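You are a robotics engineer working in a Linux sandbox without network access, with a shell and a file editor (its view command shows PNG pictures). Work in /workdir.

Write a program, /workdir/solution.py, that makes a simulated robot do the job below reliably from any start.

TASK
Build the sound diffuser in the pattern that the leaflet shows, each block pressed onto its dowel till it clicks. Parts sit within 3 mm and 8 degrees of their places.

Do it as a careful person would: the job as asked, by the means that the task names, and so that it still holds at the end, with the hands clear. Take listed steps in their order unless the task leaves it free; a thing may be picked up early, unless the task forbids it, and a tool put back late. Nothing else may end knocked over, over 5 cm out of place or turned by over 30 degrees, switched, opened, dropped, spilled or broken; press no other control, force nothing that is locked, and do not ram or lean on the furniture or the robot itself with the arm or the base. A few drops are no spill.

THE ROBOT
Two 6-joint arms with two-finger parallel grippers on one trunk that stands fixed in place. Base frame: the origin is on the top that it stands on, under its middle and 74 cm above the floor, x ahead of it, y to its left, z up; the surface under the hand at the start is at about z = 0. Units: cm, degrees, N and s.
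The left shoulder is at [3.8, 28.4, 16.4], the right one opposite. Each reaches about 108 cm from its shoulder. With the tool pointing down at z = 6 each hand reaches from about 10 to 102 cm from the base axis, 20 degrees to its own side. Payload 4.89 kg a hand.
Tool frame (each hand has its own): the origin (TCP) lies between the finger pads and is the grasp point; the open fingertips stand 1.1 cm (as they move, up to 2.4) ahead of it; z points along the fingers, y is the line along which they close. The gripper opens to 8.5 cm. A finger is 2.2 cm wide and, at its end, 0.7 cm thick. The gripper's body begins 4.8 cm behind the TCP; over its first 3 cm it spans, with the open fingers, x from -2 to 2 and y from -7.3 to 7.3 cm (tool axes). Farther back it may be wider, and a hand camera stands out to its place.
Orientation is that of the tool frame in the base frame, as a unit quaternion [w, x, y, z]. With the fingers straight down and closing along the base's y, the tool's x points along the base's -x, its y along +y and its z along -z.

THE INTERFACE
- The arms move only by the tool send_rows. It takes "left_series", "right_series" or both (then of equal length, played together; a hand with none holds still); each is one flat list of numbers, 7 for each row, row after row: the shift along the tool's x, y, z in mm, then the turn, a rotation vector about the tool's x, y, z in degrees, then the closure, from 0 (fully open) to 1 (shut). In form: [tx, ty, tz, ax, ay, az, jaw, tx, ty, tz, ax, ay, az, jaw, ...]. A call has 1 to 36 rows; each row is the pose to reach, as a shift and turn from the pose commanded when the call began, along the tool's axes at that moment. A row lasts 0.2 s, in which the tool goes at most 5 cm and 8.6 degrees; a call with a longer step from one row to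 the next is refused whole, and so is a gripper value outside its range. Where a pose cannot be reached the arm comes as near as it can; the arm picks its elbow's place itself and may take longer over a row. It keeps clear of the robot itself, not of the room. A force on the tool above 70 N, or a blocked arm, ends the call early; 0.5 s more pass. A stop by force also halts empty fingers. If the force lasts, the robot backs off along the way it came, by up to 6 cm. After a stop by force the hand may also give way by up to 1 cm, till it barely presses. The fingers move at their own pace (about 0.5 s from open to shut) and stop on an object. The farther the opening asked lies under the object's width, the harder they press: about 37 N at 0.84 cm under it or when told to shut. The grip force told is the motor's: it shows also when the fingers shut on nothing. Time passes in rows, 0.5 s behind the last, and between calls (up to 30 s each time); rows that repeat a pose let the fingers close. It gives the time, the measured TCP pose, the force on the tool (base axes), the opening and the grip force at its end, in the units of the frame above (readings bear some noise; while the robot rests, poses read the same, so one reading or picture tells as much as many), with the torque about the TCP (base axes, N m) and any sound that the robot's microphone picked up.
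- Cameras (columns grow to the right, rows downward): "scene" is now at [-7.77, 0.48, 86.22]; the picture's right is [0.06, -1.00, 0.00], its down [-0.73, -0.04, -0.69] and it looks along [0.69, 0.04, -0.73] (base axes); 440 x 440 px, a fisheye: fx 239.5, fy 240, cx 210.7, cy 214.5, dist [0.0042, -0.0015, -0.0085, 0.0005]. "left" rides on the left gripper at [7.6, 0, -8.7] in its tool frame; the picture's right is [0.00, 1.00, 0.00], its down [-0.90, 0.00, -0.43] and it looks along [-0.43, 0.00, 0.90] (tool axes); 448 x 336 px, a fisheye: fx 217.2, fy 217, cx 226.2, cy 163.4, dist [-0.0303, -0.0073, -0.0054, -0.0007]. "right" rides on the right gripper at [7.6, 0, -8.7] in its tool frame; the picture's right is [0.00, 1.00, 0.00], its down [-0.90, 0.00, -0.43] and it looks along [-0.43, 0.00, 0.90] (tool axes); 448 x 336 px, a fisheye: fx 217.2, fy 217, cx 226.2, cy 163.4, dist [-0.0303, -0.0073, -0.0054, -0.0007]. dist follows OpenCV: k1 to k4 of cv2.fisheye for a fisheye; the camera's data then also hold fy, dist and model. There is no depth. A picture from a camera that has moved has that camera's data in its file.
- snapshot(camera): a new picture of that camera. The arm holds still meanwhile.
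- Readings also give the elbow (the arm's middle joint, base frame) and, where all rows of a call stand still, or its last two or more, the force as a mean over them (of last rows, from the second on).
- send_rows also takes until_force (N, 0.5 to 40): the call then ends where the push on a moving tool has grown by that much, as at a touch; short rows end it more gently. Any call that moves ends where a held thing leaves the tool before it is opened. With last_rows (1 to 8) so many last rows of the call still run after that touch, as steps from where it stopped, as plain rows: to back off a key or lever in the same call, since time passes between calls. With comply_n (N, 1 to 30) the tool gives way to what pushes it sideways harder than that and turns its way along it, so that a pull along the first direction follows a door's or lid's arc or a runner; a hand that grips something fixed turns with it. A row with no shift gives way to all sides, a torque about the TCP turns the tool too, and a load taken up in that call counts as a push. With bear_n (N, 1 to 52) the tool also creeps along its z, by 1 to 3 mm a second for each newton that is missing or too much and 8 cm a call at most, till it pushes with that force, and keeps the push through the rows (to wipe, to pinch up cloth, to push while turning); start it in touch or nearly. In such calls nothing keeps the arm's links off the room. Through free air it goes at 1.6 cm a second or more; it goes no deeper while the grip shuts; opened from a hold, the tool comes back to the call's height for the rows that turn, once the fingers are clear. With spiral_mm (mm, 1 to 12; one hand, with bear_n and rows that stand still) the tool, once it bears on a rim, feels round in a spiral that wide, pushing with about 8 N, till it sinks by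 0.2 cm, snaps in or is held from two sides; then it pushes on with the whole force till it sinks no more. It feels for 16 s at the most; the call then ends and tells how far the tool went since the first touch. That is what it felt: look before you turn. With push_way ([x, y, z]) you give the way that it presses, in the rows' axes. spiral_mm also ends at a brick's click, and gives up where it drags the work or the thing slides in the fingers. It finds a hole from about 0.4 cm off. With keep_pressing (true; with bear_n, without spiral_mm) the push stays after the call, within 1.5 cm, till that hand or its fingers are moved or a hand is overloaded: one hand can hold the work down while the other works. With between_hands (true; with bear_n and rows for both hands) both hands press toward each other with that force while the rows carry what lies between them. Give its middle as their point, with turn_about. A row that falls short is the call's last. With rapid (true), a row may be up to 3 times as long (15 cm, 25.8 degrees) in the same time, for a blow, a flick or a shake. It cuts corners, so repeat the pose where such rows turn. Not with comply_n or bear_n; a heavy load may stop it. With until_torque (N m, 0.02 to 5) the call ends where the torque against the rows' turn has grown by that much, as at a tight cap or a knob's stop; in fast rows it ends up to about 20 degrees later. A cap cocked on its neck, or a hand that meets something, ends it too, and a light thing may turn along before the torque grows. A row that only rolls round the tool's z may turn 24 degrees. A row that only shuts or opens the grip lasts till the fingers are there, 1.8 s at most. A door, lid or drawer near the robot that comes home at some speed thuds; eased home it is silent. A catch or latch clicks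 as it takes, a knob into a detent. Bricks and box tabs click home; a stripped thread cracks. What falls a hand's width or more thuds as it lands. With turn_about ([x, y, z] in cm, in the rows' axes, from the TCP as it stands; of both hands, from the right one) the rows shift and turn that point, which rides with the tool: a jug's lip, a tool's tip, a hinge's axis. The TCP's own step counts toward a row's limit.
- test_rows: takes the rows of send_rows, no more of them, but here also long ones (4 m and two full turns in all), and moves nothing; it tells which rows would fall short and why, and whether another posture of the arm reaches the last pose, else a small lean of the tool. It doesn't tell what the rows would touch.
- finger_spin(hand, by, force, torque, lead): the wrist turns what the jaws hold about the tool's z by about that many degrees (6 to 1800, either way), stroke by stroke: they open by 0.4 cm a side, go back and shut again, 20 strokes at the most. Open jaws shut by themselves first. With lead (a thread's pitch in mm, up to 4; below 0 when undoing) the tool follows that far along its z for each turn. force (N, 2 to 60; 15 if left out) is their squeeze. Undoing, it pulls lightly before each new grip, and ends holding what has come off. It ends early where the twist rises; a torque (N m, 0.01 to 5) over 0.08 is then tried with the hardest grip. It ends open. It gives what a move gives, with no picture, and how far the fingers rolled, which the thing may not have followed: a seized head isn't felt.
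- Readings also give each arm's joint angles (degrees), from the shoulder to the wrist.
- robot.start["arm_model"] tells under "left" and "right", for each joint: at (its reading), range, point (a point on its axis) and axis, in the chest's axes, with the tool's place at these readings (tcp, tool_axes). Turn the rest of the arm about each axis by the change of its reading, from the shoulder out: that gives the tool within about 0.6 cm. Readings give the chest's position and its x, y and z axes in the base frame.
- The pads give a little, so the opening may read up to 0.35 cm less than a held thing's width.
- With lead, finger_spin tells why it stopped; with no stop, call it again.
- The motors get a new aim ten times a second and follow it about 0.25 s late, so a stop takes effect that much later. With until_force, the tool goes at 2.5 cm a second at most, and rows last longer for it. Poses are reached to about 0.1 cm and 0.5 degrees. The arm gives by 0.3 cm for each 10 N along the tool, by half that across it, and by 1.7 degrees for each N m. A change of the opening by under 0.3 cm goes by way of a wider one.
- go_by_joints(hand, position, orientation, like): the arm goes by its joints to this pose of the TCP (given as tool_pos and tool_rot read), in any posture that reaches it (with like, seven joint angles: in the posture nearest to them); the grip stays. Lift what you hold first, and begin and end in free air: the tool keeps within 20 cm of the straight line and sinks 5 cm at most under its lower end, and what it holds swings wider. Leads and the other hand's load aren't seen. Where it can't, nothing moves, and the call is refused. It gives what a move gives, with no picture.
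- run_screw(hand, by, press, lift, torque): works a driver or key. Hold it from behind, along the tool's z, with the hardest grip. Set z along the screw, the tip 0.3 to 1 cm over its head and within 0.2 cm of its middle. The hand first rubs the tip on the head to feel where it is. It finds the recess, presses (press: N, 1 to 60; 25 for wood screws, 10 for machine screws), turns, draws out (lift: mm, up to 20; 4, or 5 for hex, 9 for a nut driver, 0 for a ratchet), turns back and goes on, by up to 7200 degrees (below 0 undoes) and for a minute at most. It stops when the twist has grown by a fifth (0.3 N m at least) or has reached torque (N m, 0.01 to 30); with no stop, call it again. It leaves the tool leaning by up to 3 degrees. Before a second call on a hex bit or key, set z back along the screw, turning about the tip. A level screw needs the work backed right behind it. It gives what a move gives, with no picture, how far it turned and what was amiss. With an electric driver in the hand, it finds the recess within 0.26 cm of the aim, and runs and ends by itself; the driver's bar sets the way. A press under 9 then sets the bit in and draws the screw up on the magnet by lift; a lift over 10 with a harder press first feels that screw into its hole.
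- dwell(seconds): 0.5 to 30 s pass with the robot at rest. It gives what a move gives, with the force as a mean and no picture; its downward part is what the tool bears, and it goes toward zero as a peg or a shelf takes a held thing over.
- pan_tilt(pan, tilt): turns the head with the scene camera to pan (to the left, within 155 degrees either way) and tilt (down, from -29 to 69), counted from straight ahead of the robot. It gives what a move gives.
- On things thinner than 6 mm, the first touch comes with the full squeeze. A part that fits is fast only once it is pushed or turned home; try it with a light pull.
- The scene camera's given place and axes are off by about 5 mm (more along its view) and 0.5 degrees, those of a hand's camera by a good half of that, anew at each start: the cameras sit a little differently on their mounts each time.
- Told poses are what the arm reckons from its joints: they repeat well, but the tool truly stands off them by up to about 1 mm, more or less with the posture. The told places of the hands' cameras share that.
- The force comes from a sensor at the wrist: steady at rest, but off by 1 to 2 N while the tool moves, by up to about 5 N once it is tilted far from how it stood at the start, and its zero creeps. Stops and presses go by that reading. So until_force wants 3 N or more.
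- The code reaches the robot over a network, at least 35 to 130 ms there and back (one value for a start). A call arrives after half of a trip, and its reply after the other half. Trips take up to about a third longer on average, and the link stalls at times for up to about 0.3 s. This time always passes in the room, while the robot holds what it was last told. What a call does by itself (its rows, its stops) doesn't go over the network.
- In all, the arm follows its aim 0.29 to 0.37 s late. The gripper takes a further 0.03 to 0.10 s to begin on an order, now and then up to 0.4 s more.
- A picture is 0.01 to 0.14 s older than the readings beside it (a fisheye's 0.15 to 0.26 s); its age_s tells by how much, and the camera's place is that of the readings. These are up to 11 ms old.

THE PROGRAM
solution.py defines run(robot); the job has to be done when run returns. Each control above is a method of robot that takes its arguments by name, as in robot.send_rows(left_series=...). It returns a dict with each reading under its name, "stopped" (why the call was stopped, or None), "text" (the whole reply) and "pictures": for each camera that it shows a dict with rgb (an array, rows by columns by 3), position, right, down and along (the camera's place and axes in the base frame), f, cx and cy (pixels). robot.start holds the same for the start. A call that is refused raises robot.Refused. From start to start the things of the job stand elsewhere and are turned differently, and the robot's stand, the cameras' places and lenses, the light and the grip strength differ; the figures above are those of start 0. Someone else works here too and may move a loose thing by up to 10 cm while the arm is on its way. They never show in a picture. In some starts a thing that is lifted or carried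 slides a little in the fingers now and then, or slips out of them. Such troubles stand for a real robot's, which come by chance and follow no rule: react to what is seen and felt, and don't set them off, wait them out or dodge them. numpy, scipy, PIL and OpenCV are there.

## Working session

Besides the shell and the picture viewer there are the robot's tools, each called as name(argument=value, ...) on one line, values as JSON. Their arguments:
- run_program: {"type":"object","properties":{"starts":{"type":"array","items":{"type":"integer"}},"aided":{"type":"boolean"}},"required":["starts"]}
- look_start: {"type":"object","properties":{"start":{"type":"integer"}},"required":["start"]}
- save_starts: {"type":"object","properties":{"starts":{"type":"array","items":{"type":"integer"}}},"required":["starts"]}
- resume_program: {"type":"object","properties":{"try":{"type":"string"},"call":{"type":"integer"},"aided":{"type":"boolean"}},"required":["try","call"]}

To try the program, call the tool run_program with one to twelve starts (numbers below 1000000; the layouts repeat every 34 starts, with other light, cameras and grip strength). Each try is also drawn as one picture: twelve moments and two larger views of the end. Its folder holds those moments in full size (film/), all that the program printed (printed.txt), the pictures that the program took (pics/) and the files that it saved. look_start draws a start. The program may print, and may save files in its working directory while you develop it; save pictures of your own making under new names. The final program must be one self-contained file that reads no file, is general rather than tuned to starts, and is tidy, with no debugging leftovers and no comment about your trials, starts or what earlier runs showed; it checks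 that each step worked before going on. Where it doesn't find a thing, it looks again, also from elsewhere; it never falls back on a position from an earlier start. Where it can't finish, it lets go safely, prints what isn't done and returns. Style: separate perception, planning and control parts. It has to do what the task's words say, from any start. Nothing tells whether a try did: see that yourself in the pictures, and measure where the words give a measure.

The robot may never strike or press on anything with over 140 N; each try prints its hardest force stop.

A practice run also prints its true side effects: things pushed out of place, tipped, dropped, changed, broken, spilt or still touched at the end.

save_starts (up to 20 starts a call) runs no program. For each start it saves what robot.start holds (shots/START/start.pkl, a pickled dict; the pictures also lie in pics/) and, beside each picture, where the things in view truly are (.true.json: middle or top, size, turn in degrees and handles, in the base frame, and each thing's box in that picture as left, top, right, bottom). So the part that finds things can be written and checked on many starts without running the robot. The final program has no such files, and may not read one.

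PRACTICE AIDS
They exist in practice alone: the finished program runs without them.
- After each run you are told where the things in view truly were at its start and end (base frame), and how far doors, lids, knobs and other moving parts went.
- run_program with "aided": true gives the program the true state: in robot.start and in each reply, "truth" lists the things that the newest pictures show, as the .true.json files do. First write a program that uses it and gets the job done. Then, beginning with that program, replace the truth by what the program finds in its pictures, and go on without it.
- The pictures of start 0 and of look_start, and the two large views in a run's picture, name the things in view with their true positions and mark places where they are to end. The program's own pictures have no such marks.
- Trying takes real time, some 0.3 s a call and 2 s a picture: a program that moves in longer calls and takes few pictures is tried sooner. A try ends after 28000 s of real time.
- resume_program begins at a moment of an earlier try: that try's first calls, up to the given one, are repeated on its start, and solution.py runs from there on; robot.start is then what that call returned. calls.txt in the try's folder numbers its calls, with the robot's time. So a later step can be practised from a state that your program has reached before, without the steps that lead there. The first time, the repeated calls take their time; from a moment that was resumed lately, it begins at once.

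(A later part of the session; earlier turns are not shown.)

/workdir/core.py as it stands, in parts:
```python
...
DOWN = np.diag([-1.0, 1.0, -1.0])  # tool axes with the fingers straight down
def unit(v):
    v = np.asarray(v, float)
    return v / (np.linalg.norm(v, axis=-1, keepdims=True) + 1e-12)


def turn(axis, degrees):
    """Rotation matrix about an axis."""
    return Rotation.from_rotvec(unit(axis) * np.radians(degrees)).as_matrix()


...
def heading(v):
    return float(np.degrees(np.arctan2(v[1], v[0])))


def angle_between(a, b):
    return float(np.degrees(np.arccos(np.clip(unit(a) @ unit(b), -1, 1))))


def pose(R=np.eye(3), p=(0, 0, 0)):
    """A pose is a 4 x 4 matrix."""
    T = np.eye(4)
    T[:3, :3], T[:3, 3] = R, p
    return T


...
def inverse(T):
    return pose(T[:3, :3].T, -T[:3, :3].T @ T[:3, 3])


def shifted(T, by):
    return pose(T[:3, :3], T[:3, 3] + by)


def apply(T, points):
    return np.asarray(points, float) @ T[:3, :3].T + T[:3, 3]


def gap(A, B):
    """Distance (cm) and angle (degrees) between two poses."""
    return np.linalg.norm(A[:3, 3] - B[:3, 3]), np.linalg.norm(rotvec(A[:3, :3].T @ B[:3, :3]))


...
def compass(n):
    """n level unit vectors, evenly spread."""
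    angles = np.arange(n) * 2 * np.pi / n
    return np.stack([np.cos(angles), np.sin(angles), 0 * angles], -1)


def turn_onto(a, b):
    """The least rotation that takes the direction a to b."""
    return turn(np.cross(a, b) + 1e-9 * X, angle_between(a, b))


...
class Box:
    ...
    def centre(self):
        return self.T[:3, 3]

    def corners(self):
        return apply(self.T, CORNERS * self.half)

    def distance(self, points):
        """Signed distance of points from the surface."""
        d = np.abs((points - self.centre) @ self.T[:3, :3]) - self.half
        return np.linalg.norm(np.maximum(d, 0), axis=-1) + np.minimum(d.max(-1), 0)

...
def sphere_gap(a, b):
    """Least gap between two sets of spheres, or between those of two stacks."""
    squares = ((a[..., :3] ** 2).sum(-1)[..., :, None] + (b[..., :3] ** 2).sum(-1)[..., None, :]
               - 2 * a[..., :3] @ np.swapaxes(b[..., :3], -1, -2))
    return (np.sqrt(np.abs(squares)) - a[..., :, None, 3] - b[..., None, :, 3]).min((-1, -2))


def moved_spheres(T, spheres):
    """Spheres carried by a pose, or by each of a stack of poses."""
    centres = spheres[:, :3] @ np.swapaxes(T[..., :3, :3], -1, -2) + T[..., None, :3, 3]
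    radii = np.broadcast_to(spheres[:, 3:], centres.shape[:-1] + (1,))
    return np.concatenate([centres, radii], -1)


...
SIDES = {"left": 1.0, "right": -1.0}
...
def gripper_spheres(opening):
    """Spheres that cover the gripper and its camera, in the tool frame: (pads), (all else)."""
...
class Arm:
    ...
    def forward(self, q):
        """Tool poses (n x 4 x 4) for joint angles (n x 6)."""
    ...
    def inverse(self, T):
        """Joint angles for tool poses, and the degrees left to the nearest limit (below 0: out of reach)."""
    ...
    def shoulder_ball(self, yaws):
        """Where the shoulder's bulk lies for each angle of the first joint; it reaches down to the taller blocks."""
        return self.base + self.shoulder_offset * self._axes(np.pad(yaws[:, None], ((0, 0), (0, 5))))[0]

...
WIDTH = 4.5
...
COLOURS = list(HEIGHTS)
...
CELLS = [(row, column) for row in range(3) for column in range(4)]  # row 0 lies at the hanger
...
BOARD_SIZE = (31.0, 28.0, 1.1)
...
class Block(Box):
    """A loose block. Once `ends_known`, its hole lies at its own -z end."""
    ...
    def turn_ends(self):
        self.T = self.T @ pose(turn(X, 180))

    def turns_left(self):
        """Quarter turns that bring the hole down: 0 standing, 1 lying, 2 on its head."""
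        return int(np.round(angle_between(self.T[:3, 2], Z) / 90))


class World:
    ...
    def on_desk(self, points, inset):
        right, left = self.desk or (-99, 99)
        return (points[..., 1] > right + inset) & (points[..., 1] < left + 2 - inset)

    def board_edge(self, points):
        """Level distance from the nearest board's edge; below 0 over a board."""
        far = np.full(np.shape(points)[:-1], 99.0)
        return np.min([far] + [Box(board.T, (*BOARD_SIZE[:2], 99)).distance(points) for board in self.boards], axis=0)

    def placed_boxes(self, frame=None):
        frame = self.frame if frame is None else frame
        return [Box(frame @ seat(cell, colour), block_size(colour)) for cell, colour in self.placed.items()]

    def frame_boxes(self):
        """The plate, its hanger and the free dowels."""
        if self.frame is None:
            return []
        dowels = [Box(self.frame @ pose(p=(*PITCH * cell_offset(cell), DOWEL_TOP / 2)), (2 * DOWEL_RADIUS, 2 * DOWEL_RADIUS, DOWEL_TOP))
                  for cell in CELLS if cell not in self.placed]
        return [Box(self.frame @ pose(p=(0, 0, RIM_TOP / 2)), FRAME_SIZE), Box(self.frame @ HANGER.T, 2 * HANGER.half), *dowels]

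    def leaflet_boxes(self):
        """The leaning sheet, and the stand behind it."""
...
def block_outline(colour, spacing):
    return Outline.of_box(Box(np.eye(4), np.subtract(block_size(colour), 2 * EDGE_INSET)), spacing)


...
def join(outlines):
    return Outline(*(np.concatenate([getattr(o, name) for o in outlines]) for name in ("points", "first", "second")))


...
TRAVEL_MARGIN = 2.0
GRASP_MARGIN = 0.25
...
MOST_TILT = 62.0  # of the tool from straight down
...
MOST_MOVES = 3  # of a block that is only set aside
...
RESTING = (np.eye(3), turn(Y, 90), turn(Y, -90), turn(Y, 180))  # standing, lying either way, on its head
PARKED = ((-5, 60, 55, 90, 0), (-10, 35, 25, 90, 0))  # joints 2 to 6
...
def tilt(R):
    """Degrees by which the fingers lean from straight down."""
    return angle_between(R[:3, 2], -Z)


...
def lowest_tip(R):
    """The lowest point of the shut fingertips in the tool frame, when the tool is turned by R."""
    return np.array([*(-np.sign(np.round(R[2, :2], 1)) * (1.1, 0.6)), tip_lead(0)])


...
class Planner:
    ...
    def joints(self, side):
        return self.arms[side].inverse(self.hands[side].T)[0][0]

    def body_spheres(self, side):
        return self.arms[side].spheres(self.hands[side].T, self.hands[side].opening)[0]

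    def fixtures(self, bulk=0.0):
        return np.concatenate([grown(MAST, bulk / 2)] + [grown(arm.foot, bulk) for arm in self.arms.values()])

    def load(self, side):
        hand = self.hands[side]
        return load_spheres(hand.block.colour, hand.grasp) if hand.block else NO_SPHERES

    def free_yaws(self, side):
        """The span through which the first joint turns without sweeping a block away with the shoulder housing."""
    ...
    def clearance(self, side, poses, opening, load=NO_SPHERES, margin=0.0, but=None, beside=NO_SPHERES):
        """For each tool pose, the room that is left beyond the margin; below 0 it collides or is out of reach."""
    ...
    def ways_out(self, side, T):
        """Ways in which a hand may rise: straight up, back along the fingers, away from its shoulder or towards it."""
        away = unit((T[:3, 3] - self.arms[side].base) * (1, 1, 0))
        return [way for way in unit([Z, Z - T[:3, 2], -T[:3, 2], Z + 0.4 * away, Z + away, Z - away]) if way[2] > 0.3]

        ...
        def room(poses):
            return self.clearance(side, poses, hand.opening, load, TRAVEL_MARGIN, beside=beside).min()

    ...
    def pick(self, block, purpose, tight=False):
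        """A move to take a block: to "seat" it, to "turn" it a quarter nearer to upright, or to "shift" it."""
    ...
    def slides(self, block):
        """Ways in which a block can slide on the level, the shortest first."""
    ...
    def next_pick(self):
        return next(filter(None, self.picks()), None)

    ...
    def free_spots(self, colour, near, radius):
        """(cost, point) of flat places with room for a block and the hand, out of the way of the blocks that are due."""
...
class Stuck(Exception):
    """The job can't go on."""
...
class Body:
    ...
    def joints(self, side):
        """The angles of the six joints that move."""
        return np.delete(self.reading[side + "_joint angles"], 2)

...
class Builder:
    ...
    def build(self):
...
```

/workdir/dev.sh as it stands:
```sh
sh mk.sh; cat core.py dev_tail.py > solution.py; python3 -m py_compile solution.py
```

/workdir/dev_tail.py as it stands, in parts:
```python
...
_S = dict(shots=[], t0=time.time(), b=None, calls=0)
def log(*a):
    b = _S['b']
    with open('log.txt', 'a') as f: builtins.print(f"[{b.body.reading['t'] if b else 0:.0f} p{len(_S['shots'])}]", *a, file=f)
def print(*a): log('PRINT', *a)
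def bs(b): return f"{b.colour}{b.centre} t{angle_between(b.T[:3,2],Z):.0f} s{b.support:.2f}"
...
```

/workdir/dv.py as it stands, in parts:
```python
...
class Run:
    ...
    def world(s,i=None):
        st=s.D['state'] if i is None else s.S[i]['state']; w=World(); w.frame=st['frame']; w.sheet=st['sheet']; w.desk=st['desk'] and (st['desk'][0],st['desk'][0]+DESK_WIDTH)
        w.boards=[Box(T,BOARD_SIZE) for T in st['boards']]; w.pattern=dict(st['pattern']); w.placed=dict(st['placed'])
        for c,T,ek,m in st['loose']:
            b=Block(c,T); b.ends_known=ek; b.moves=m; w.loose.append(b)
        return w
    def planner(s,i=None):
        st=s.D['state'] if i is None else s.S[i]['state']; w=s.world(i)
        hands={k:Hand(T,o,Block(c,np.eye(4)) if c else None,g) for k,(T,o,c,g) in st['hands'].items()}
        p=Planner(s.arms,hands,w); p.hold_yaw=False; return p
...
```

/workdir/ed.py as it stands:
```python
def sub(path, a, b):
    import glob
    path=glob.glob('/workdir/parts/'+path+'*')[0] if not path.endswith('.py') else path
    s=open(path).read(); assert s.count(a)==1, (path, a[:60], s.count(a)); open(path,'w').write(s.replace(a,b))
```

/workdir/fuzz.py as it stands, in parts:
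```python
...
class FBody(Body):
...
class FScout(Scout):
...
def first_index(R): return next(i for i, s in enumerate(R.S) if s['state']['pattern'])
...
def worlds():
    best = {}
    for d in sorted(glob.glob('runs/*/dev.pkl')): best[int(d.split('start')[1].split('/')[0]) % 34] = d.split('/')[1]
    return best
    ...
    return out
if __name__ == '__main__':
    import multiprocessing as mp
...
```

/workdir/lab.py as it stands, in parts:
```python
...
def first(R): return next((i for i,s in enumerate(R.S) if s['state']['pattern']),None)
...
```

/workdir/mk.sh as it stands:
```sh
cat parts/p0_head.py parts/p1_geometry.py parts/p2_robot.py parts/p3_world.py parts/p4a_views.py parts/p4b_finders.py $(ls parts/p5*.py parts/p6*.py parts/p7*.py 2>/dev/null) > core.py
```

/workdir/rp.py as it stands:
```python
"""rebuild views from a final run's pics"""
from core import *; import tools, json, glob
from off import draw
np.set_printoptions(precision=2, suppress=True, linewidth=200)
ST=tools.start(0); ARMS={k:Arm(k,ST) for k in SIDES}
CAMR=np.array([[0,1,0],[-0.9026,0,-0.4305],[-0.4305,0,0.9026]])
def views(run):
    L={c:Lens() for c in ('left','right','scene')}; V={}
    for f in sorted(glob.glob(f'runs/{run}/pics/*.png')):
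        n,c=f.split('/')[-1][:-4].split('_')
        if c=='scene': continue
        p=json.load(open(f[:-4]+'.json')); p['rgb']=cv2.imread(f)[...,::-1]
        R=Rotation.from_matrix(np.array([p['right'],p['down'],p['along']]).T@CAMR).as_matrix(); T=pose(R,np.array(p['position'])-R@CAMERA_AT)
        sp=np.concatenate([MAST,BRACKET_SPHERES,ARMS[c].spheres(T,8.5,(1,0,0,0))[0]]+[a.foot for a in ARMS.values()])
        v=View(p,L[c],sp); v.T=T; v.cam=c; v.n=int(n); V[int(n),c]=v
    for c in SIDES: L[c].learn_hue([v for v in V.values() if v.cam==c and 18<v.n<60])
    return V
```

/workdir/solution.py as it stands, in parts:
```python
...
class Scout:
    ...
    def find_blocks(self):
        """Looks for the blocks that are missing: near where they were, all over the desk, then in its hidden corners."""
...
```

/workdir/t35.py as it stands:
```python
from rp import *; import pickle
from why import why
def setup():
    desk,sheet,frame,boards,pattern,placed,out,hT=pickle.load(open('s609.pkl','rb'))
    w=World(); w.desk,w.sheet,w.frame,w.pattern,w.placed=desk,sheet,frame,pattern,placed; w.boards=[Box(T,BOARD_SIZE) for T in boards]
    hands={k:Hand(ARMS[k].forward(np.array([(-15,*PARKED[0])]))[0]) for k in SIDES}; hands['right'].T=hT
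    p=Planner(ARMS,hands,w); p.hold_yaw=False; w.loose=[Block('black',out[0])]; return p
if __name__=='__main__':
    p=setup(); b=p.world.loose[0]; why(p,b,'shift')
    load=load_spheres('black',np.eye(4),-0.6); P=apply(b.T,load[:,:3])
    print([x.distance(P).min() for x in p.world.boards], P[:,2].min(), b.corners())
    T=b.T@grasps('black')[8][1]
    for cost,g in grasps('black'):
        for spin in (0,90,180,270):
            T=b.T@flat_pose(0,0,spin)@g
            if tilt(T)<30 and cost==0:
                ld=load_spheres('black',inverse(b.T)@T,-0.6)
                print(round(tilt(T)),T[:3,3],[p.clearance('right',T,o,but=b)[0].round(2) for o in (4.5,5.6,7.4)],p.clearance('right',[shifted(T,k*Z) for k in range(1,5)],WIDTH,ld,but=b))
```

```bash
cd /workdir; cat > fuzz2.py <<'E'
"""One dropped block at a time, also tilted on board edges: can the planner get it home?"""
from fuzz import *
def drop(w,p,b,rng,near,radius):
    others=w.frame_boxes()+w.placed_boxes()+w.leaflet_boxes()
    for _ in range(500):
        c=near[:2]+radius*np.sqrt(rng.uniform(0,1))*compass(360)[rng.integers(360)][:2]
        R=turn(Z,rng.uniform(0,360))@RESTING[rng.choice(4,p=(.1,.4,.4,.1) if b.colour!='cream' else (.35,.15,.15,.35))]
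        e=np.abs(R)@b.half; T=pose(R,(*c,e[2])); C=Box(T,2*b.half).corners(); d=w.board_edge(C); tilted=0
        if w.board_edge(T[:3,3])<0: T[2,3]+=1.1
        elif w.board_edge(apply(T,block_outline(b.colour,.5).points)).min()<0:
            g=unit([(w.board_edge(T[:3,3]+.01*a)-w.board_edge(T[:3,3]-.01*a)) for a in (X,Y)]+[0])
            e0=T[:3,3]-g*w.board_edge(T[:3,3]); e0[2]=0; far=((C-e0)@g).max(); tilted=np.degrees(np.arcsin(min(1.1/far,.9)))
            T=pose(p=e0+1.1*Z)@pose(turn(np.cross(Z,g),tilted))@pose(p=-e0)@T
        pts=apply(T,block_outline(b.colour,1.1).points)
        if not (4<c[0]<70 and (pts[:,1]>w.desk[0]).all() and c[1]<w.desk[1]-1): continue
        if min(x.distance(pts).min() for x in others)<.1: continue
        if sphere_gap(np.column_stack([pts,0*pts[:,0]]),np.concatenate([p.fixtures()]+[p.body_spheres(k) for k in SIDES]))<.2: continue
        if any(Box(T,2*b.half).distance(a.shoulder_ball(p.joints(k)[:1]))[0]<8.7 for k,a in p.arms.items()): continue
        b.T=T; return tilted
def one(R,seed,verbose=False):
    rng=np.random.default_rng([seed,int(R.path.split('start')[1])%34]); i=first_index(R); p=R.planner(i); w=p.world
    for k in SIDES: p.hands[k].T=p.arms[k].forward(np.array([(-15,*PARKED[0])]))[0]
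    b=w.loose[rng.integers(len(w.loose))]; w.loose=[]
    cells=[c for c in CELLS if w.pattern[c]==b.colour]; cell=cells[rng.integers(3)]
    w.placed={c:k for c,k in w.pattern.items() if COLOURS.index(k)<=COLOURS.index(b.colour) and c!=cell}; n0=len(w.placed)
    tl=drop(w,p,b,rng,b.centre,12); b.ends_known=False
    if b.T[2,2]<0: b.turn_ends()
    w.loose=[b]; T0=b.T.copy()
    B=Builder.__new__(Builder); B.world,B.planner,B.body=w,p,FBody(p.arms,p.hands); B.body.pops=[]
    B.scout=FScout(B.body,p,w); B.scout.rng=rng; B.misses=B.fresh_looks=0; ev=[]
    take,drag=B.take,B.drag
    def _take(m):
        ev.append('t'+m.side[0]); take(m)
        if len(ev)>12: raise Stuck('loop')
    def _drag(m):
        ev.append('d'+m.side[0]); T=shifted(m.block.T,m.slide); drag(m)
        R_=T[:3,:3]; up=R_[:,np.abs(R_[2]).argmax()]; up=up*np.sign(up[2]); T=pose(turn_onto(up,Z)@R_,T[:3,3])
        T[2,3]=np.abs(T[2,:3])@b.half+1.1*(w.board_edge(T[:3,3])<0); m.block.T=T
    B.take,B.drag=_take,_drag
    core.print=lambda *a: ev.append('!') if not verbose else print(*a)
    due=w.due; w.due=lambda: b.colour if len(w.placed)==n0 else None
    t=time.process_time()
    try: B.build()
    except Stuck as e: pass
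    return dict(ok=len(w.placed)>n0,colour=b.colour,T=T0,tilt=tl,ev=ev,cpu=time.process_time()-t,desk=w.desk,end=b.T,run=R.path[5:],seed=seed)
def job2(a):
    R=Run(a[0]); return [one(R,s) for s in a[1]]
def show(r): return f"{r['run']} {r['seed']} {r['colour']} {r['T'][:3,3].round()} t{angle_between(r['T'][:3,2],Z):.0f} edge{r['tilt'] or 0:.0f} desk{r['desk'][0]:.0f} {''.join(r['ev'])} cpu{r['cpu']:.0f}"
if __name__=='__main__':
    import multiprocessing as mp
    W=worlds(); seeds=range(int(sys.argv[1]),int(sys.argv[2])); out=[]
    with mp.Pool(2) as P:
        for o in P.imap(job2,[(W[k],seeds) for k in sorted(W)]):
            out+=o
            for r in o:
                if not r['ok']: print(show(r),flush=True)
    print('failed',sum(not r['ok'] for r in out),'of',len(out),'tilted',sum(bool(r['tilt']) for r in out),'failed tilted',sum(bool(r['tilt']) and not r['ok'] for r in out),'drags',sum('d' in ''.join(r['ev']) for r in out))
    pickle.dump(out,open(sys.argv[3],'wb'))
E
time python3 fuzz2.py 0 30 f2a.pkl
```

```text
038_start172 18 orange [  9. -63.   2.] t90 edge0 desk-68  cpu4
038_start173 27 blue [ 21. -51.   2.] t90 edge0 desk-63  cpu3
030_start106 29 orange [ 17. -49.   2.] t90 edge0 desk-74  cpu5
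038_start176 20 blue [ 16. -38.   4.] t0 edge0 desk-64  cpu30
038_start178 11 orange [ 23. -44.   3.] t83 edge19 desk-58  cpu3
038_start178 16 orange [ 24. -44.   3.] t86 edge18 desk-58  cpu3
038_start182 0 cream [ 55. -46.   2.] t90 edge0 desk-64 trtrtrtrtrtrtrtrtrtrtrtrtr cpu13
034_start151 15 cream [ 55. -17.   3.] t88 edge22 desk-58  cpu3
035_start154 1 blue [39. -8.  3.] t88 edge19 desk-53  cpu3
035_start154 25 black [ 23. -38.   3.] t82 edge11 desk-53  cpu2
Still running in the background as job /tmp/bash_jobs.1000/d4e28e92892b (pid 15780).
```

```bash
cat /tmp/bash_jobs.1000/d4e28e92892b/stdout /tmp/bash_jobs.1000/d4e28e92892b/stderr
```

```text
038_start172 18 orange [  9. -63.   2.] t90 edge0 desk-68  cpu4
038_start173 27 blue [ 21. -51.   2.] t90 edge0 desk-63  cpu3
030_start106 29 orange [ 17. -49.   2.] t90 edge0 desk-74  cpu5
038_start176 20 blue [ 16. -38.   4.] t0 edge0 desk-64  cpu30
038_start178 11 orange [ 23. -44.   3.] t83 edge19 desk-58  cpu3
038_start178 16 orange [ 24. -44.   3.] t86 edge18 desk-58  cpu3
038_start182 0 cream [ 55. -46.   2.] t90 edge0 desk-64 trtrtrtrtrtrtrtrtrtrtrtrtr cpu13
034_start151 15 cream [ 55. -17.   3.] t88 edge22 desk-58  cpu3
035_start154 1 blue [39. -8.  3.] t88 edge19 desk-53  cpu3
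035_start154 25 black [ 23. -38.   3.] t82 edge11 desk-53  cpu2
035_start156 1 blue [ 10. -32.   2.] t90 edge0 desk-74  cpu3
036_start158 23 black [ 81. -17.   4.] t61 edge0 desk-68  cpu2
035_start166 1 blue [33. 36.  3.] t90 edge0 desk-54 tl! cpu18
037_start167 15 black [ 32. -41.   3.] t87 edge9 desk-54  cpu6
037_start169 14 cream [16. 46.  2.] t0 edge0 desk-64  cpu5
failed 15 of 1020 tilted 166 failed tilted 6 drags 23

real	15m47.199s
user	30m33.623s
sys	0m5.820s
```

```bash
cd /workdir; cat > t37.py <<'E'
from fuzz2 import *
from why import why
def rebuild(r):
    R=Run(r['run']); p=R.planner(first_index(R)); w=p.world
    for k in SIDES: p.hands[k].T=p.arms[k].forward(np.array([(-15,*PARKED[0])]))[0]
    b=Block(r['colour'],r['T']); w.loose=[b]; w.placed={c:k for c,k in w.pattern.items() if COLOURS.index(k)<COLOURS.index(b.colour)}
    return p,b
if __name__=='__main__':
  for r in pickle.load(open(sys.argv[1],'rb')):
    if r['ok'] or r['tilt'] is None: continue
    print('==',show(r),'axis',r['T'][:3,2]); p,b=rebuild(r)
    S=list(p.slides(b)); upright=np.abs(b.T[2,:3]).argmax(); top=b.centre+b.half[upright]*np.sign(b.T[2,upright])*b.T[:3,upright]
    turns=[turn(axis,lean)@turn(Z,roll)@DOWN for lean in (0,15,30,42,54) for axis in compass(12 if lean else 1) for roll in range(0,360,45)]
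    tools=np.array([pose(R,top+.6*Z-R@lowest_tip(R)) for R in turns])
    print('  slides',[(int(np.linalg.norm(s).round()),int(heading(s))) for s in S if np.linalg.norm(s)<13],'top',top,'tools',{k:int((p.clearance(k,tools,0,but=b)>GRASP_MARGIN).sum()) for k in SIDES},'frame',p.world.frame[:2,3], 'sheet',p.world.sheet[:2,3])
E
python3 t37.py f2a.pkl
```

```text
== 038_start172 18 orange [  9. -63.   2.] t90 edge0 desk-68  cpu4 axis [ 0. -1.  0.]
  slides [(8, 0), (8, 22), (8, 45), (8, 67), (8, 90), (12, 0), (12, 22), (12, 67)] top [  8.63 -63.46   4.5 ] tools {'left': 0, 'right': 5} frame [34.12 -8.4 ] sheet [ 52.  -10.5]
== 038_start173 27 blue [ 21. -51.   2.] t90 edge0 desk-63  cpu3 axis [ 0.08 -1.    0.  ]
  slides [(8, 112), (8, -157), (8, -135), (8, -45), (12, 112), (12, -157)] top [ 20.8  -50.85   4.5 ] tools {'left': 31, 'right': 65} frame [31.77 -2.07] sheet [58.  -3.8]
== 030_start106 29 orange [ 17. -49.   2.] t90 edge0 desk-74  cpu5 axis [-0.26 -0.97  0.  ]
  slides [(8, 90), (8, -135), (8, -112), (8, -90), (12, 90), (12, -135), (12, -112), (12, -90)] top [ 17.32 -48.84   4.5 ] tools {'left': 21, 'right': 63} frame [30.08 -6.68] sheet [ 59.1 -12. ]
== 038_start176 20 blue [ 16. -38.   4.] t0 edge0 desk-64  cpu30 axis [0. 0. 1.]
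  slides [(8, 67), (8, 90), (8, -67), (12, 90), (12, -67)] top [ 15.86 -38.22   8.  ] tools {'left': 57, 'right': 28} frame [27.55 -1.94] sheet [58.  -2.2]
== 038_start178 11 orange [ 23. -44.   3.] t83 edge19 desk-58  cpu3 axis [-0.93  0.34  0.12]
  slides [(8, -135), (8, -112), (8, -90), (12, -135)] top [ 23.3  -44.25   5.26] tools {'left': 63, 'right': 88} frame [39.39  1.51] sheet [56.9 -1.5]
== 038_start178 16 orange [ 24. -44.   3.] t86 edge18 desk-58  cpu3 axis [-0.98  0.19  0.06]
  slides [(8, -157), (8, -135), (8, -112), (8, -90), (12, -135)] top [ 23.87 -44.61   5.14] tools {'left': 64, 'right': 98} frame [39.39  1.51] sheet [56.9 -1.5]
== 038_start182 0 cream [ 55. -46.   2.] t90 edge0 desk-64 trtrtrtrtrtrtrtrtrtrtrtrtr cpu13 axis [0.25 0.97 0.  ]
  slides [(8, 0), (8, 22), (8, 45), (8, 67), (8, 90), (8, 112), (8, -135), (8, -112), (8, -90), (8, -67), (8, -45), (8, -22), (12, 44), (12, 67), (12, 90), (12, 112), (12, -135), (12, -112), (12, -90), (12, -67), (12, -45)] top [ 54.99 -45.7    4.5 ] tools {'left': 48, 'right': 284} frame [36.5  -2.93] sheet [51.7 -0.8]
== 034_start151 15 cream [ 55. -17.   3.] t88 edge22 desk-58  cpu3 axis [-0.1  -0.99  0.04]
  slides [(8, 90), (12, 90)] top [ 55.69 -16.6    5.07] tools {'left': 249, 'right': 292} frame [29.93 -0.12] sheet [57.6 -1.5]
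== 035_start154 1 blue [39. -8.  3.] t88 edge19 desk-53  cpu3 axis [-0.99 -0.11  0.04]
  slides [] top [39.24 -7.41  5.14] tools {'left': 360, 'right': 369} frame [32.76  5.15] sheet [56.1  7.5]
== 035_start154 25 black [ 23. -38.   3.] t82 edge11 desk-53  cpu2 axis [-0.72  0.68  0.14]
  slides [(8, -112), (8, -90)] top [ 23.01 -38.7    5.45] tools {'left': 111, 'right': 98} frame [32.76  5.15] sheet [56.1  7.5]
== 035_start156 1 blue [ 10. -32.   2.] t90 edge0 desk-74  cpu3 axis [-0.96  0.26  0.  ]
  slides [(8, 67), (8, 90), (12, 67), (12, 90)] top [  9.61 -31.73   4.5 ] tools {'left': 32, 'right': 29} frame [ 33.25 -16.13] sheet [51.6 -7.5]
== 035_start166 1 blue [33. 36.  3.] t90 edge0 desk-54 tl! cpu18 axis [-0.31  0.95  0.  ]
  slides [(8, 0), (8, 22), (8, 45), (8, 67), (8, 90), (8, 112), (8, 135), (8, 157), (8, -157), (8, -135), (8, -112), (8, -90), (8, -67), (8, -45), (8, -22), (12, 0), (12, 22), (12, 44), (12, 67), (12, 112), (12, -22)] top [33.48 36.13  5.6 ] tools {'left': 241, 'right': 201} frame [31.09  5.75] sheet [57.6 15.3]
== 037_start167 15 black [ 32. -41.   3.] t87 edge9 desk-54  cpu6 axis [-0.96  0.29  0.05]
  slides [(8, 180), (8, -157), (8, -135), (8, -112), (8, -67), (8, -45), (8, -22), (12, -157), (12, -22)] top [ 31.75 -41.5    5.02] tools {'left': 132, 'right': 114} frame [39.38  4.54] sheet [57.2  9.4]
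== 037_start169 14 cream [16. 46.  2.] t0 edge0 desk-64  cpu5 axis [0. 0. 1.]
  slides [(8, 0), (8, 22), (8, 45), (8, 67), (8, 90), (12, 0), (12, 22), (12, 44)] top [15.5  45.52  3.  ] tools {'left': 0, 'right': 0} frame [20.48 -4.08] sheet [53.1 -8.2]
```

```bash
cd /workdir; cat > t38.py <<'E'
from fuzz2 import *
def spy(name):
    f=getattr(Planner,name)
    def g(s,*a,**k):
        r=f(s,*a,**k)
        if r: print('  ',name,r.side,r.goal[:3,3],'tilt',round(tilt(r.goal)),(r.block.centre,r.block.turns_left(),r.block.moves,round(tilt(inverse(r.block.T)@r.goal))) if r.block else '',r.slide if r.slide is not None else '')
        else: print('  ',name,None)
        return r
    setattr(Planner,name,g)
for n in ('next_pick','set_down','seating'): spy(n)
for a in sys.argv[1:]:
    run,seed=a.split(':'); print(show(one(Run(run),int(seed),True)))
E
python3 t38.py 038_start182:0 035_start166:1 2>&1 | cut -c1-200 | awk 'NR<14 || NR>50'
```

```text
   next_pick right [ 55.15 -45.07   3.3 ] tilt 32 (array([ 54.99, -45.7 ,   2.25]), 1, 0, 58) 
   next_pick right [ 55.15 -45.07   3.3 ] tilt 32 (array([ 54.99, -45.7 ,   2.25]), 1, 0, 58) 
   next_pick right [ 55.15 -45.07   3.3 ] tilt 32 (array([ 54.99, -45.7 ,   2.25]), 1, 0, 58) 
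   seating None
   set_down right [ 56.33 -45.43   3.3 ] tilt 32  
   set_down right [ 56.33 -45.43   3.3 ] tilt 32  
   next_pick right [ 56.33 -45.43   3.3 ] tilt 32 (array([ 56.  , -46.  ,   2.25]), 1, 1, 58) 
   next_pick right [ 56.33 -45.43   3.3 ] tilt 32 (array([ 56.  , -46.  ,   2.25]), 1, 1, 58) 
   seating None
   set_down right [ 56.33 -45.43   3.3 ] tilt 32  
   set_down right [ 56.33 -45.43   3.3 ] tilt 32  
   next_pick right [ 56.33 -45.43   3.3 ] tilt 32 (array([ 56.  , -46.  ,   2.25]), 1, 2, 58) 
   next_pick right [ 56.33 -45.43   3.3 ] tilt 32 (array([ 56.  , -46.  ,   2.25]), 1, 2, 58) 
   set_down right [ 56.33 -45.43   3.3 ] tilt 32  
   next_pick right [ 56.33 -45.43   3.3 ] tilt 32 (array([ 56.  , -46.  ,   2.25]), 1, 10, 58) 
   next_pick right [ 56.33 -45.43   3.3 ] tilt 32 (array([ 56.  , -46.  ,   2.25]), 1, 10, 58) 
   seating None
   set_down right [ 56.33 -45.43   3.3 ] tilt 32  
   set_down right [ 56.33 -45.43   3.3 ] tilt 32  
   next_pick right [ 56.33 -45.43   3.3 ] tilt 32 (array([ 56.  , -46.  ,   2.25]), 1, 11, 58) 
   next_pick right [ 56.33 -45.43   3.3 ] tilt 32 (array([ 56.  , -46.  ,   2.25]), 1, 11, 58) 
   seating None
   set_down right [ 56.33 -45.43   3.3 ] tilt 32  
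   set_down right [ 56.33 -45.43   3.3 ] tilt 32  
   next_pick right [ 56.33 -45.43   3.3 ] tilt 32 (array([ 56.  , -46.  ,   2.25]), 1, 12, 58) 
   next_pick right [ 56.33 -45.43   3.3 ] tilt 32 (array([ 56.  , -46.  ,   2.25]), 1, 12, 58) 
038_start182 0 cream [ 55. -46.   2.] t90 edge0 desk-64 trtrtrtrtrtrtrtrtrtrtrtrtr cpu15
   next_pick left [32.38 39.51  4.01] tilt 58 (array([33.48, 36.13,  3.35]), 1, 0, 32) 
   next_pick left [32.38 39.51  4.01] tilt 58 (array([33.48, 36.13,  3.35]), 1, 0, 32) 
   next_pick left [32.38 39.51  4.01] tilt 58 (array([33.48, 36.13,  3.35]), 1, 0, 32) 
   seating None
   set_down None
Trying again: there was no way to a free spot
   next_pick None
   next_pick None
   next_pick None
035_start166 1 blue [33. 36.  3.] t90 edge0 desk-54 tl cpu17
```

```bash
cd /workdir; cat > t39.py <<'E'
from fuzz2 import *
f=Planner.set_down
def g(s,side):
    r=f(s,side)
    if r is None:
        h=s.hands[side]; print('joints',s.joints(side),s.arms[side].inverse(h.T)[1],h.T[:3,3],'room',s.clearance(side,h.T,WIDTH,s.load(side),TRAVEL_MARGIN),s.free_yaws(side))
        print([ (round(c,1),p[:2]) for c,p in s.free_spots(h.block.colour,h.T[:3,3],3.2)][:6])
        for way in s.ways_out(side,h.T): print(way,s.clearance(side,[shifted(h.T,k*way) for k in (1,3,6,10)],WIDTH,s.load(side),TRAVEL_MARGIN), s.arms[side].inverse([shifted(h.T,k*way) for k in (1,3,6,10)])[1])
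        ro=s.route
        def rr(*a,**k):
            r=ro(*a,**k); print('route',a[1][:3,3],s.arms[side].inverse(a[1])[0][0],r is not None); return r
        s.route=rr; f(s,side); s.route=ro
    return r
Planner.set_down=g
print(show(one(Run('035_start166'),1,True)))
E
python3 t39.py | cut -c1-250 | head -24
```

```text
joints [-82.05  -7.34 142.26  79.72  68.21  14.47] [21.74] [29.5  48.38  9.83] room [0.39] (np.float64(-170.0), np.float64(170.0))
[(np.float64(0.2), array([38.5, 46.5])), (np.float64(0.3), array([38.5, 41.5])), (np.float64(0.4), array([43.5, 46.5])), (np.float64(0.4), array([38.5, 36.5])), (np.float64(0.4), array([43.5, 41.5])), (np.float64(0.5), array([43.5, 36.5]))]
[0. 0. 1.] [ 0.39  0.32 -0.02  0.25] [22.57 24.36 27.29 31.63]
[-0.15  0.46  0.87] [-0.07 -1.   -2.24 -1.07] [22.91 25.32 29.08 34.37]
[-0.26  0.81  0.53] [-0.42 -2.03 -4.45 -5.66] [22.96 25.45 29.3  34.66]
[0.36 0.1  0.93] [ 0.29  0.1  -0.04  1.49] [22.85 25.15 28.76 33.83]
[0.68 0.19 0.71] [ 0.2  -0.17 -0.72 -0.61] [22.98 25.5  29.36 34.67]
[-0.68 -0.19  0.71] [ 0.19 -1.72 -4.73 -8.83] [21.68 21.72 22.14 23.38]
route [38.5  45.84 11.65] [ -7.99 -10.2  143.56 138.33 121.65  80.6 ] False
route [38.5  40.84 11.65] [  1.    -8.79 140.56 131.14 121.99  91.18] False
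route [38.83 45.93 11.65] [ -9.28  -3.8  132.43 116.16 119.71 114.04] False
route [43.5  45.84 11.65] [ -6.88  -2.46 136.86 138.69 121.74  81.9 ] False
route [38.83 40.93 11.65] [ -1.81  -2.51 129.99 111.03 117.85 122.29] False
route [43.5  40.84 11.65] [  0.87  -1.45 134.2  132.22 122.    91.02] False
route [39.07 46.17 11.65] [-14.75   1.38 123.92 101.37 111.9  139.95] False
route [38.5  35.84 11.65] [  9.41  -6.2  136.7  124.66 121.52 101.06] False
route [43.83 45.93 11.65] [ -8.2    3.16 125.33 115.42 119.47 115.25] False
route [48.5  45.84 11.65] [ -6.05   4.28 129.78 137.83 121.8   82.88] False
route [39.07 41.17 11.65] [ -8.13   2.01 122.64  98.47 109.1  146.35] False
route [43.5  35.84 11.65] [  8.24   0.52 130.7  126.1  121.63  99.69] False
route [42.05 44.    7.01] [-15.73  28.01 102.96  73.96 103.29  -8.49] False
route [41.57 40.77  7.01] [-23.97  25.38 107.14  74.67  84.89   3.21] False
route [38.5  37.55  7.01] [-48.03   4.87 138.01  92.93  55.45  25.49] False
route [47.05 44.    7.01] [-14.43  33.46  93.6   69.89 102.2   -7.77] False
```

```bash
cd /workdir; cp -r parts parts_039; python3 - <<'E'
from ed import sub
sub('p3', '''    def placed_boxes(self, frame=None):''', '''    def laid_flat(self, block):
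        """The nearest pose in which a block rests level on the desk or a board."""
        R = block.T[:3, :3]
        upright = np.abs(R[2]).argmax()
        floor = BOARD_SIZE[2] if self.board_edge(block.centre) < 0.5 else 0.0
        return pose(turn_onto(R[:, upright] * np.sign(R[2, upright]), Z) @ R, (*block.centre[:2], floor + block.half[upright]))

    def placed_boxes(self, frame=None):''')
sub('p4b', '''    R = block.T[:3, :3]
    up = R[:, np.abs(R[2]).argmax()]
    up = up * np.sign(up[2])
    if angle_between(up, Z) > 3.5:
        return block.T
    T = pose(turn_onto(up, Z) @ R, block.centre)
    lowest = Box(T, 2 * block.half).corners()[:, 2].min()
    floor = BOARD_SIZE[2] if world.board_edge(block.centre) < 0.5 else 0.0
    return shifted(T, (floor - lowest) * Z) if abs(floor - lowest) < 0.45 else T
''', '''    flat = world.laid_flat(block)
    distance, angle = gap(flat, block.T)
    if angle > 3.5:
        return block.T
    return flat if distance < 0.45 else pose(flat[:3, :3], block.centre)
''')
sub('p5', '''itertools.product((0.05, 0.5) if present < 0 else (0.05,), ways)''', '''itertools.product((0.05, 0.7) if present < 0.7 else (0.05,), ways)''')
sub('p5', '''            if gain >= (purpose == "turn") and tilt(R @ grasp[:3, :3]) <= MOST_TILT:
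''', '''            if gain >= (purpose == "turn") and tilt(R @ grasp[:3, :3]) <= MOST_TILT and clears_floor(block, R, grasp):
''')
sub('p5', '''def onward_grasp(colour, R):''', '''def clears_floor(block, R, grasp):
    """Whether the gripper's body and camera stay above the desk when the block rests on it turned by R."""
    spheres = moved_spheres(pose(R, np.abs(R[2]) @ block.half * Z) @ grasp, gripper_spheres(WIDTH)[1])
    return (spheres[:, 2] - spheres[:, 3]).min() > 0.2 + GRASP_MARGIN


def onward_grasp(colour, R):''')
sub('p5', '''        """Ways in which a block can slide on the level, the shortest first."""''', '''        """Ways in which a block can slide without meeting a step, the shortest first; one on a board's edge may go either way."""''')
sub('p5', '''        feet = self.fixtures()
        for slide in''', '''        feet = self.fixtures()
        raised = block.centre[2] > block.half[np.abs(block.T[2, :3]).argmax()] + 0.3
        for slide in''')
sub('p5', '''            if ((over[-1] == over[0].all()).all() and (over <= over[0]).all() and room.min() > min(0.5, room[0] - 0.1)
                    and world.on_desk(path[-1], 1).all() and 8 < (block.centre + slide)[0] < 64):
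                yield slide

    def graspable_at(self, block, slide):
        here, block.T = block.T, shifted(block.T, slide)
        move, block.T = self.pick(block, "shift"), here
        return move is not None

    def drag(self, block):
        """A move to slide a low block, under the shut fingertips, to where it can be grasped."""
''', '''            onto_board = raised and over[0].any() and over[-1].all() and (over >= over[0]).all()
            onto_desk = not over[0].all() and not over[-1].any() and (over <= over[0]).all()
            if ((onto_board or onto_desk) and room.min() > min(0.5, room[0] - 0.1)
                    and world.on_desk(path[-1], 1).all() and 8 < (block.centre + slide)[0] < 64):
                yield slide

    def is_free_after(self, block, slide, more_drags):
        """Whether a block can be grasped after a slide, or else be dragged on to where it can."""
        here, block.T = block.T, shifted(block.T, slide)
        block.T = self.world.laid_flat(block)
        move, block.T = self.drag(block, more_drags - 1) if more_drags else self.pick(block, "shift"), here
        return move is not None

    def drag(self, block, more_drags=0):
        """A move to slide a low block, under the shut fingertips, towards where it can be grasped."""
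''')
sub('p5', '''        for slide in self.slides(block):
''', '''        for slide in itertools.islice(self.slides(block), 12 if more_drags else None):
''')
sub('p5', '''            if not trials or not all(self.graspable_at(block, share * slide) for share in (1, 0.7)):
''', '''            if not trials or not all(self.is_free_after(block, share * slide, more_drags) for share in ((1,) if more_drags else (1, 0.7))):
''')
sub('p5', '''        yield from (self.drag(block) for block in due if not self.pick(block, "shift", True))
        yield from (self.pick(block, "shift", True) for block in due + hindrances if block.moves < (MOST_MOVES if block in due else 1))
''', '''        out_of_grasp = [block for block in due if not self.pick(block, "shift", True)]
        yield from (self.drag(block) for block in out_of_grasp)
        yield from (self.pick(block, "shift", True) for block in due + hindrances if block.moves < (MOST_MOVES if block in due else 1))
        yield from (self.drag(block, 1) for block in out_of_grasp)
''')
E
sh mk.sh; cat > t40.py <<'E'
from fuzz2 import *
import multiprocessing as mp
def j(r): return one(Run(r['run']),r['seed'])
if __name__=='__main__':
    with mp.Pool(2) as P:
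        for r in P.imap(j,[r for r in pickle.load(open(sys.argv[1],'rb')) if not r['ok'] and r['tilt'] is not None]): print(r['ok'],show(r),flush=True)
E
python3 t40.py f2a.pkl; python3 - <<'E'
from t35 import *
p=setup(); m=p.next_pick(); print('609:',m.side,m.slide,m.goal[:3,3],tilt(m.goal))
E
```

```text
True 038_start172 18 orange [  9. -63.   2.] t90 edge0 desk-68 drdrtrtrtr cpu15
True 038_start173 27 blue [ 21. -51.   2.] t90 edge0 desk-63 drdrtrtrtr cpu12
True 030_start106 29 orange [ 17. -49.   2.] t90 edge0 desk-74 drdrtrtr cpu12
False 038_start176 20 blue [ 16. -38.   4.] t0 edge0 desk-64  cpu32
True 038_start178 11 orange [ 23. -44.   3.] t83 edge19 desk-58 drtrtrtr cpu5
True 038_start178 16 orange [ 24. -44.   3.] t86 edge18 desk-58 drtrtrtr cpu5
True 038_start182 0 cream [ 55. -46.   2.] t90 edge0 desk-64 trtr cpu2
True 034_start151 15 cream [ 55. -17.   3.] t88 edge22 desk-58 drtrtr cpu4
True 035_start154 1 blue [39. -8.  3.] t88 edge19 desk-53 drtrtr cpu4
True 035_start154 25 black [ 23. -38.   3.] t82 edge11 desk-53 drtrtrtr cpu6
False 035_start156 1 blue [ 10. -32.   2.] t90 edge0 desk-74  cpu5
True 035_start166 1 blue [33. 36.  3.] t90 edge0 desk-54 tltl cpu2
True 037_start167 15 black [ 32. -41.   3.] t87 edge9 desk-54 drtrtr cpu3
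False 037_start169 14 cream [16. 46.  2.] t0 edge0 desk-64  cpu9
609: right [5.66 5.66 0.  ] [ 36.59 -40.32   8.27] 15.000000000412651
```

```bash
cd /workdir; python3 - <<'E'
from ed import sub
sub('p5', '''itertools.product((0.05, 0.7) if present < 0.7 else (0.05,), ways)''', '''itertools.product((0.05, 0.5) if present < 0.5 else (0.05,), ways)''')
E
sh mk.sh; cat > t41.py <<'E'
from t37 import *
for r in pickle.load(open('f2a.pkl','rb')):
    if (r['run'],r['seed']) not in (('035_start156',1),('038_start176',20)): continue
    p,b=rebuild(r); print(show(r)); why(p,b,'shift')
    for s in p.slides(b):
        print(s,[p.is_free_after(b,k*s,0) for k in (1,.7)],p.is_free_after(b,s,1))
E
python3 t41.py
python3 - <<'E'
# start layouts with blocks tilted on a board's edge
from fuzz import *
for k,n in sorted(worlds().items()):
    R=Run(n); w=R.world(first_index(R))
    t=[(b.colour,b.centre.round(1),round(gap(w.laid_flat(b),b.T)[1]),round(float(w.board_edge(b.centre)),1)) for b in w.loose if gap(w.laid_flat(b),b.T)[1]>4]
    if t: print(k,n,t)
E
```

```text
038_start176 20 blue [ 16. -38.   4.] t0 edge0 desk-64  cpu30
left yaws (np.float64(-170.0), np.float64(170.0)) [-15.  -5.  60.  55.  90.   0.]
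right yaws (np.float64(-47.0), np.float64(170.0)) [-15.  -5.  60.  55.  90.   0.]
[(('left', 'lift'), 9), (('left', 'reach'), 42), (('left', 'shut', -1), 4), (('left', 'shut', -2), 12), (('left', 'shut', -3), 40), (('left', 'shut', 0), 13), (('right', 'lift'), 8), (('right', 'reach'), 52), (('right', 'shut', -1), 2), (('right', 'shut', -2), 16), (('right', 'shut', -3), 12), (('right', 'shut', 0), 10), (('right', 'yaw'), 20)]
[3.06 7.39 0.  ] [True, True] False
[0. 8. 0.] [True, True] False
[ 3.06 -7.39  0.  ] [True, True] False
[ 0. 12.  0.] [True, True] False
[  4.59 -11.09   0.  ] [True, True] False
[ 0. 16.  0.] [True, True] False
[  6.12 -14.78   0.  ] [True, True] False
035_start156 1 blue [ 10. -32.   2.] t90 edge0 desk-74  cpu3
left yaws (np.float64(-170.0), np.float64(170.0)) [-15.  -5.  60.  55.  90.   0.]
right yaws (np.float64(-170.0), np.float64(170.0)) [-15.  -5.  60.  55.  90.   0.]
[(('left', 'later'), 4), (('left', 'shut', -2), 26), (('left', 'shut', -3), 38), (('right', 'later'), 4), (('right', 'reach'), 32), (('right', 'shut', -2), 4), (('right', 'shut', -3), 28)]
[3.06 7.39 0.  ] [True, True] True
[0. 8. 0.] [True, True] True
[ 4.59 11.09  0.  ] [True, True] True
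[ 0. 12.  0.] [True, True] True
[ 6.12 14.78  0.  ] [True, True] True
[ 0. 16.  0.] [True, True] True
0 037_start170 [('orange', array([ 52. , -34.1,   3.1]), 17, 3.0), ('cream', array([ 15.7, -17.2,   1.9]), 16, 2.3)]
1 038_start171 [('black', array([ 80.1, -23.5,   4.8]), 11, 31.6), ('cream', array([26.8, 38.3,  2.1]), 18, 1.8)]
2 038_start172 [('orange', array([16.8,  6.3,  3.2]), 17, 2.5), ('blue', array([28.2,  3.5,  3.5]), 22, 5.0)]
3 038_start173 [('orange', array([ 56.8, -36.5,   3.1]), 18, 2.8), ('orange', array([29.8, 44. ,  3.3]), 19, 2.5)]
4 030_start106 [('orange', array([ 56.8, -41.8,   3.2]), 16, 2.8)]
5 038_start175 [('cream', array([20.9, 18.5,  2.4]), 15, 1.1), ('cream', array([37.5, 11.7,  2.2]), 17, 1.8)]
6 038_start176 [('orange', array([51.3, 42.7,  3.7]), 19, 1.2)]
7 038_start177 [('blue', array([23.4,  9.7,  2.8]), 8, 4.3), ('black', array([ 31.8, -16.3,   4.4]), 13, 3.2), ('cream', array([45.1, 11.3,  2. ]), 17, 2.7)]
8 038_start178 [('orange', array([ 29.8, -44. ,   3.4]), 17, 1.5)]
9 038_start179 [('orange', array([ 19.9, -24.4,   3. ]), 15, 3.1), ('cream', array([ 38.5, -18.7,   2.2]), 20, 0.8), ('cream', array([42.8, 44. ,  2. ]), 18, 1.8), ('cream', array([19.5, 38.4,  2. ]), 17, 2.3)]
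10 038_start180 [('blue', array([55.6, 32. ,  4. ]), 34, 5.0), ('cream', array([ 32. , -36.9,   2.3]), 18, 0.9)]
11 038_start181 [('blue', array([18.9, 37.4,  4.4]), 17, 3.1), ('cream', array([54.6, 34.2,  2.1]), 16, 1.6)]
12 038_start182 [('blue', array([21.9, 10.7,  4.5]), 13, 2.8), ('cream', array([24.7, 43.4,  1.9]), 16, 1.9)]
14 034_start150 [('orange', array([38.3,  2. ,  3.4]), 18, 1.5)]
15 034_start151 [('cream', array([20.8, 19.9,  2.1]), 18, 2.2)]
16 034_start152 [('orange', array([20.3, 27.1,  3.2]), 18, 2.7), ('black', array([ 33.2, -19.7,   3.8]), 20, 4.8)]
17 034_start153 [('blue', array([19.6, 32.3,  4.3]), 16, 3.4)]
18 035_start154 [('orange', array([ 21. , -23.1,   3.2]), 21, 2.0)]
19 035_start155 [('orange', array([ 39.7, -51.1,   3.3]), 18, 2.6), ('cream', array([56.5, 31.9,  2.1]), 12, 2.5)]
20 035_start156 [('orange', array([36.4,  2.4,  3.5]), 22, 1.1), ('orange', array([ 27.8, -60. ,   3.2]), 17, 2.5), ('blue', array([36.4, 34.6,  4.3]), 19, 3.1), ('blue', array([25.2,  1.2,  4.5]), 14, 2.3)]
21 036_start157 [('orange', array([ 38.5, -45. ,   3.2]), 13, 2.5), ('orange', array([ 56.2, -39.5,   3.2]), 23, 2.2)]
22 036_start158 [('black', array([ 80.9, -17.1,   4.2]), 29, 28.5)]
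23 035_start159 [('cream', array([33.1, 32.3,  2.4]), 20, 0.8)]
24 028_start92 [('cream', array([30.8, 52.6,  2.4]), 16, 1.1)]
25 036_start161 [('orange', array([ 57.1, -44.3,   3.1]), 20, 3.1), ('orange', array([19.4, 29.6,  3.3]), 12, 2.6), ('blue', array([56.3, 41.1,  4.5]), 12, 3.3), ('cream', array([55.3, 28.5,  2.2]), 15, 2.3)]
27 035_start163 [('cream', array([28.2, 42.9,  2.1]), 19, 1.4)]
28 035_start164 [('blue', array([19.2, 27.2,  4.3]), 13, 3.8), ('cream', array([43.6, 16.3,  2.2]), 14, 2.2)]
29 035_start165 [('orange', array([21. , 42.9,  3.3]), 18, 1.4), ('cream', array([26.6, 11.2,  1.9]), 17, 2.3)]
30 035_start166 [('orange', array([ 30.5, -40.1,   3.2]), 19, 2.6), ('orange', array([50.9, -7.8,  3.3]), 15, 1.7)]
31 037_start167 [('orange', array([36. , 21.4,  3.3]), 14, 2.1), ('orange', array([ 57.1, -20.3,   3.1]), 15, 3.1), ('cream', array([55.2, 39.5,  2.2]), 24, 1.2)]
32 037_start168 [('orange', array([21. , 10.2,  3.3]), 14, 2.0), ('cream', array([56.1, 25.1,  2.1]), 12, 2.1)]
33 037_start169 [('cream', array([24.1, 42.4,  2.4]), 17, 0.9)]
```

```bash
cd /workdir; sh dev.sh; cat >> solution.py <<'E'
# experiment: drag every tilted block flat (uphill on even, downhill on odd layouts' order), then stop
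_sl = Planner.slides
def _slides(self, block):
    S = list(_sl(self, block)); up = [s for s in S if self.world.board_edge(block.centre + s) < 0]
    return up if _S.get('n', 0) % 3 != 2 and up else [s for s in S if self.world.board_edge(block.centre + s) > 0]
Planner.slides = _slides
def _picks(self):
    w = self.world; self.drags = 0
    if _S.get('n', 0) < 6:
        for b in w.loose:
            if gap(w.laid_flat(b), b.T)[1] > 6 and 0 < w.board_edge(b.centre) < 4.5:
                b.ends_sought = True
                yield self.drag(b)
    raise Stuck('experiment over')
Planner.picks = _picks
_dr = Builder.drag
def _drag(self, move):
    w = self.world; b = move.block; c = b.centre.copy(); _S['n'] = _S.get('n', 0) + 1
    log('DRAG', bs(b), 'edge', round(float(w.board_edge(c)), 1), 'slide', move.slide, 'UP' if w.board_edge(c + move.slide) < 0 else 'DOWN', 'tilt', round(tilt(move.goal)))
    _dr(self, move); self.scout.find_blocks()
    n = min((x for x in w.loose if x.colour == b.colour), key=lambda x: np.linalg.norm(x.centre - c - move.slide))
    log('DRAGGED', bs(n), 'moved', n.centre - c, 'off level', round(gap(w.laid_flat(n), n.T)[1]))
Builder.drag = _drag
E
python3 -m py_compile solution.py
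```

```text
(no output)
```

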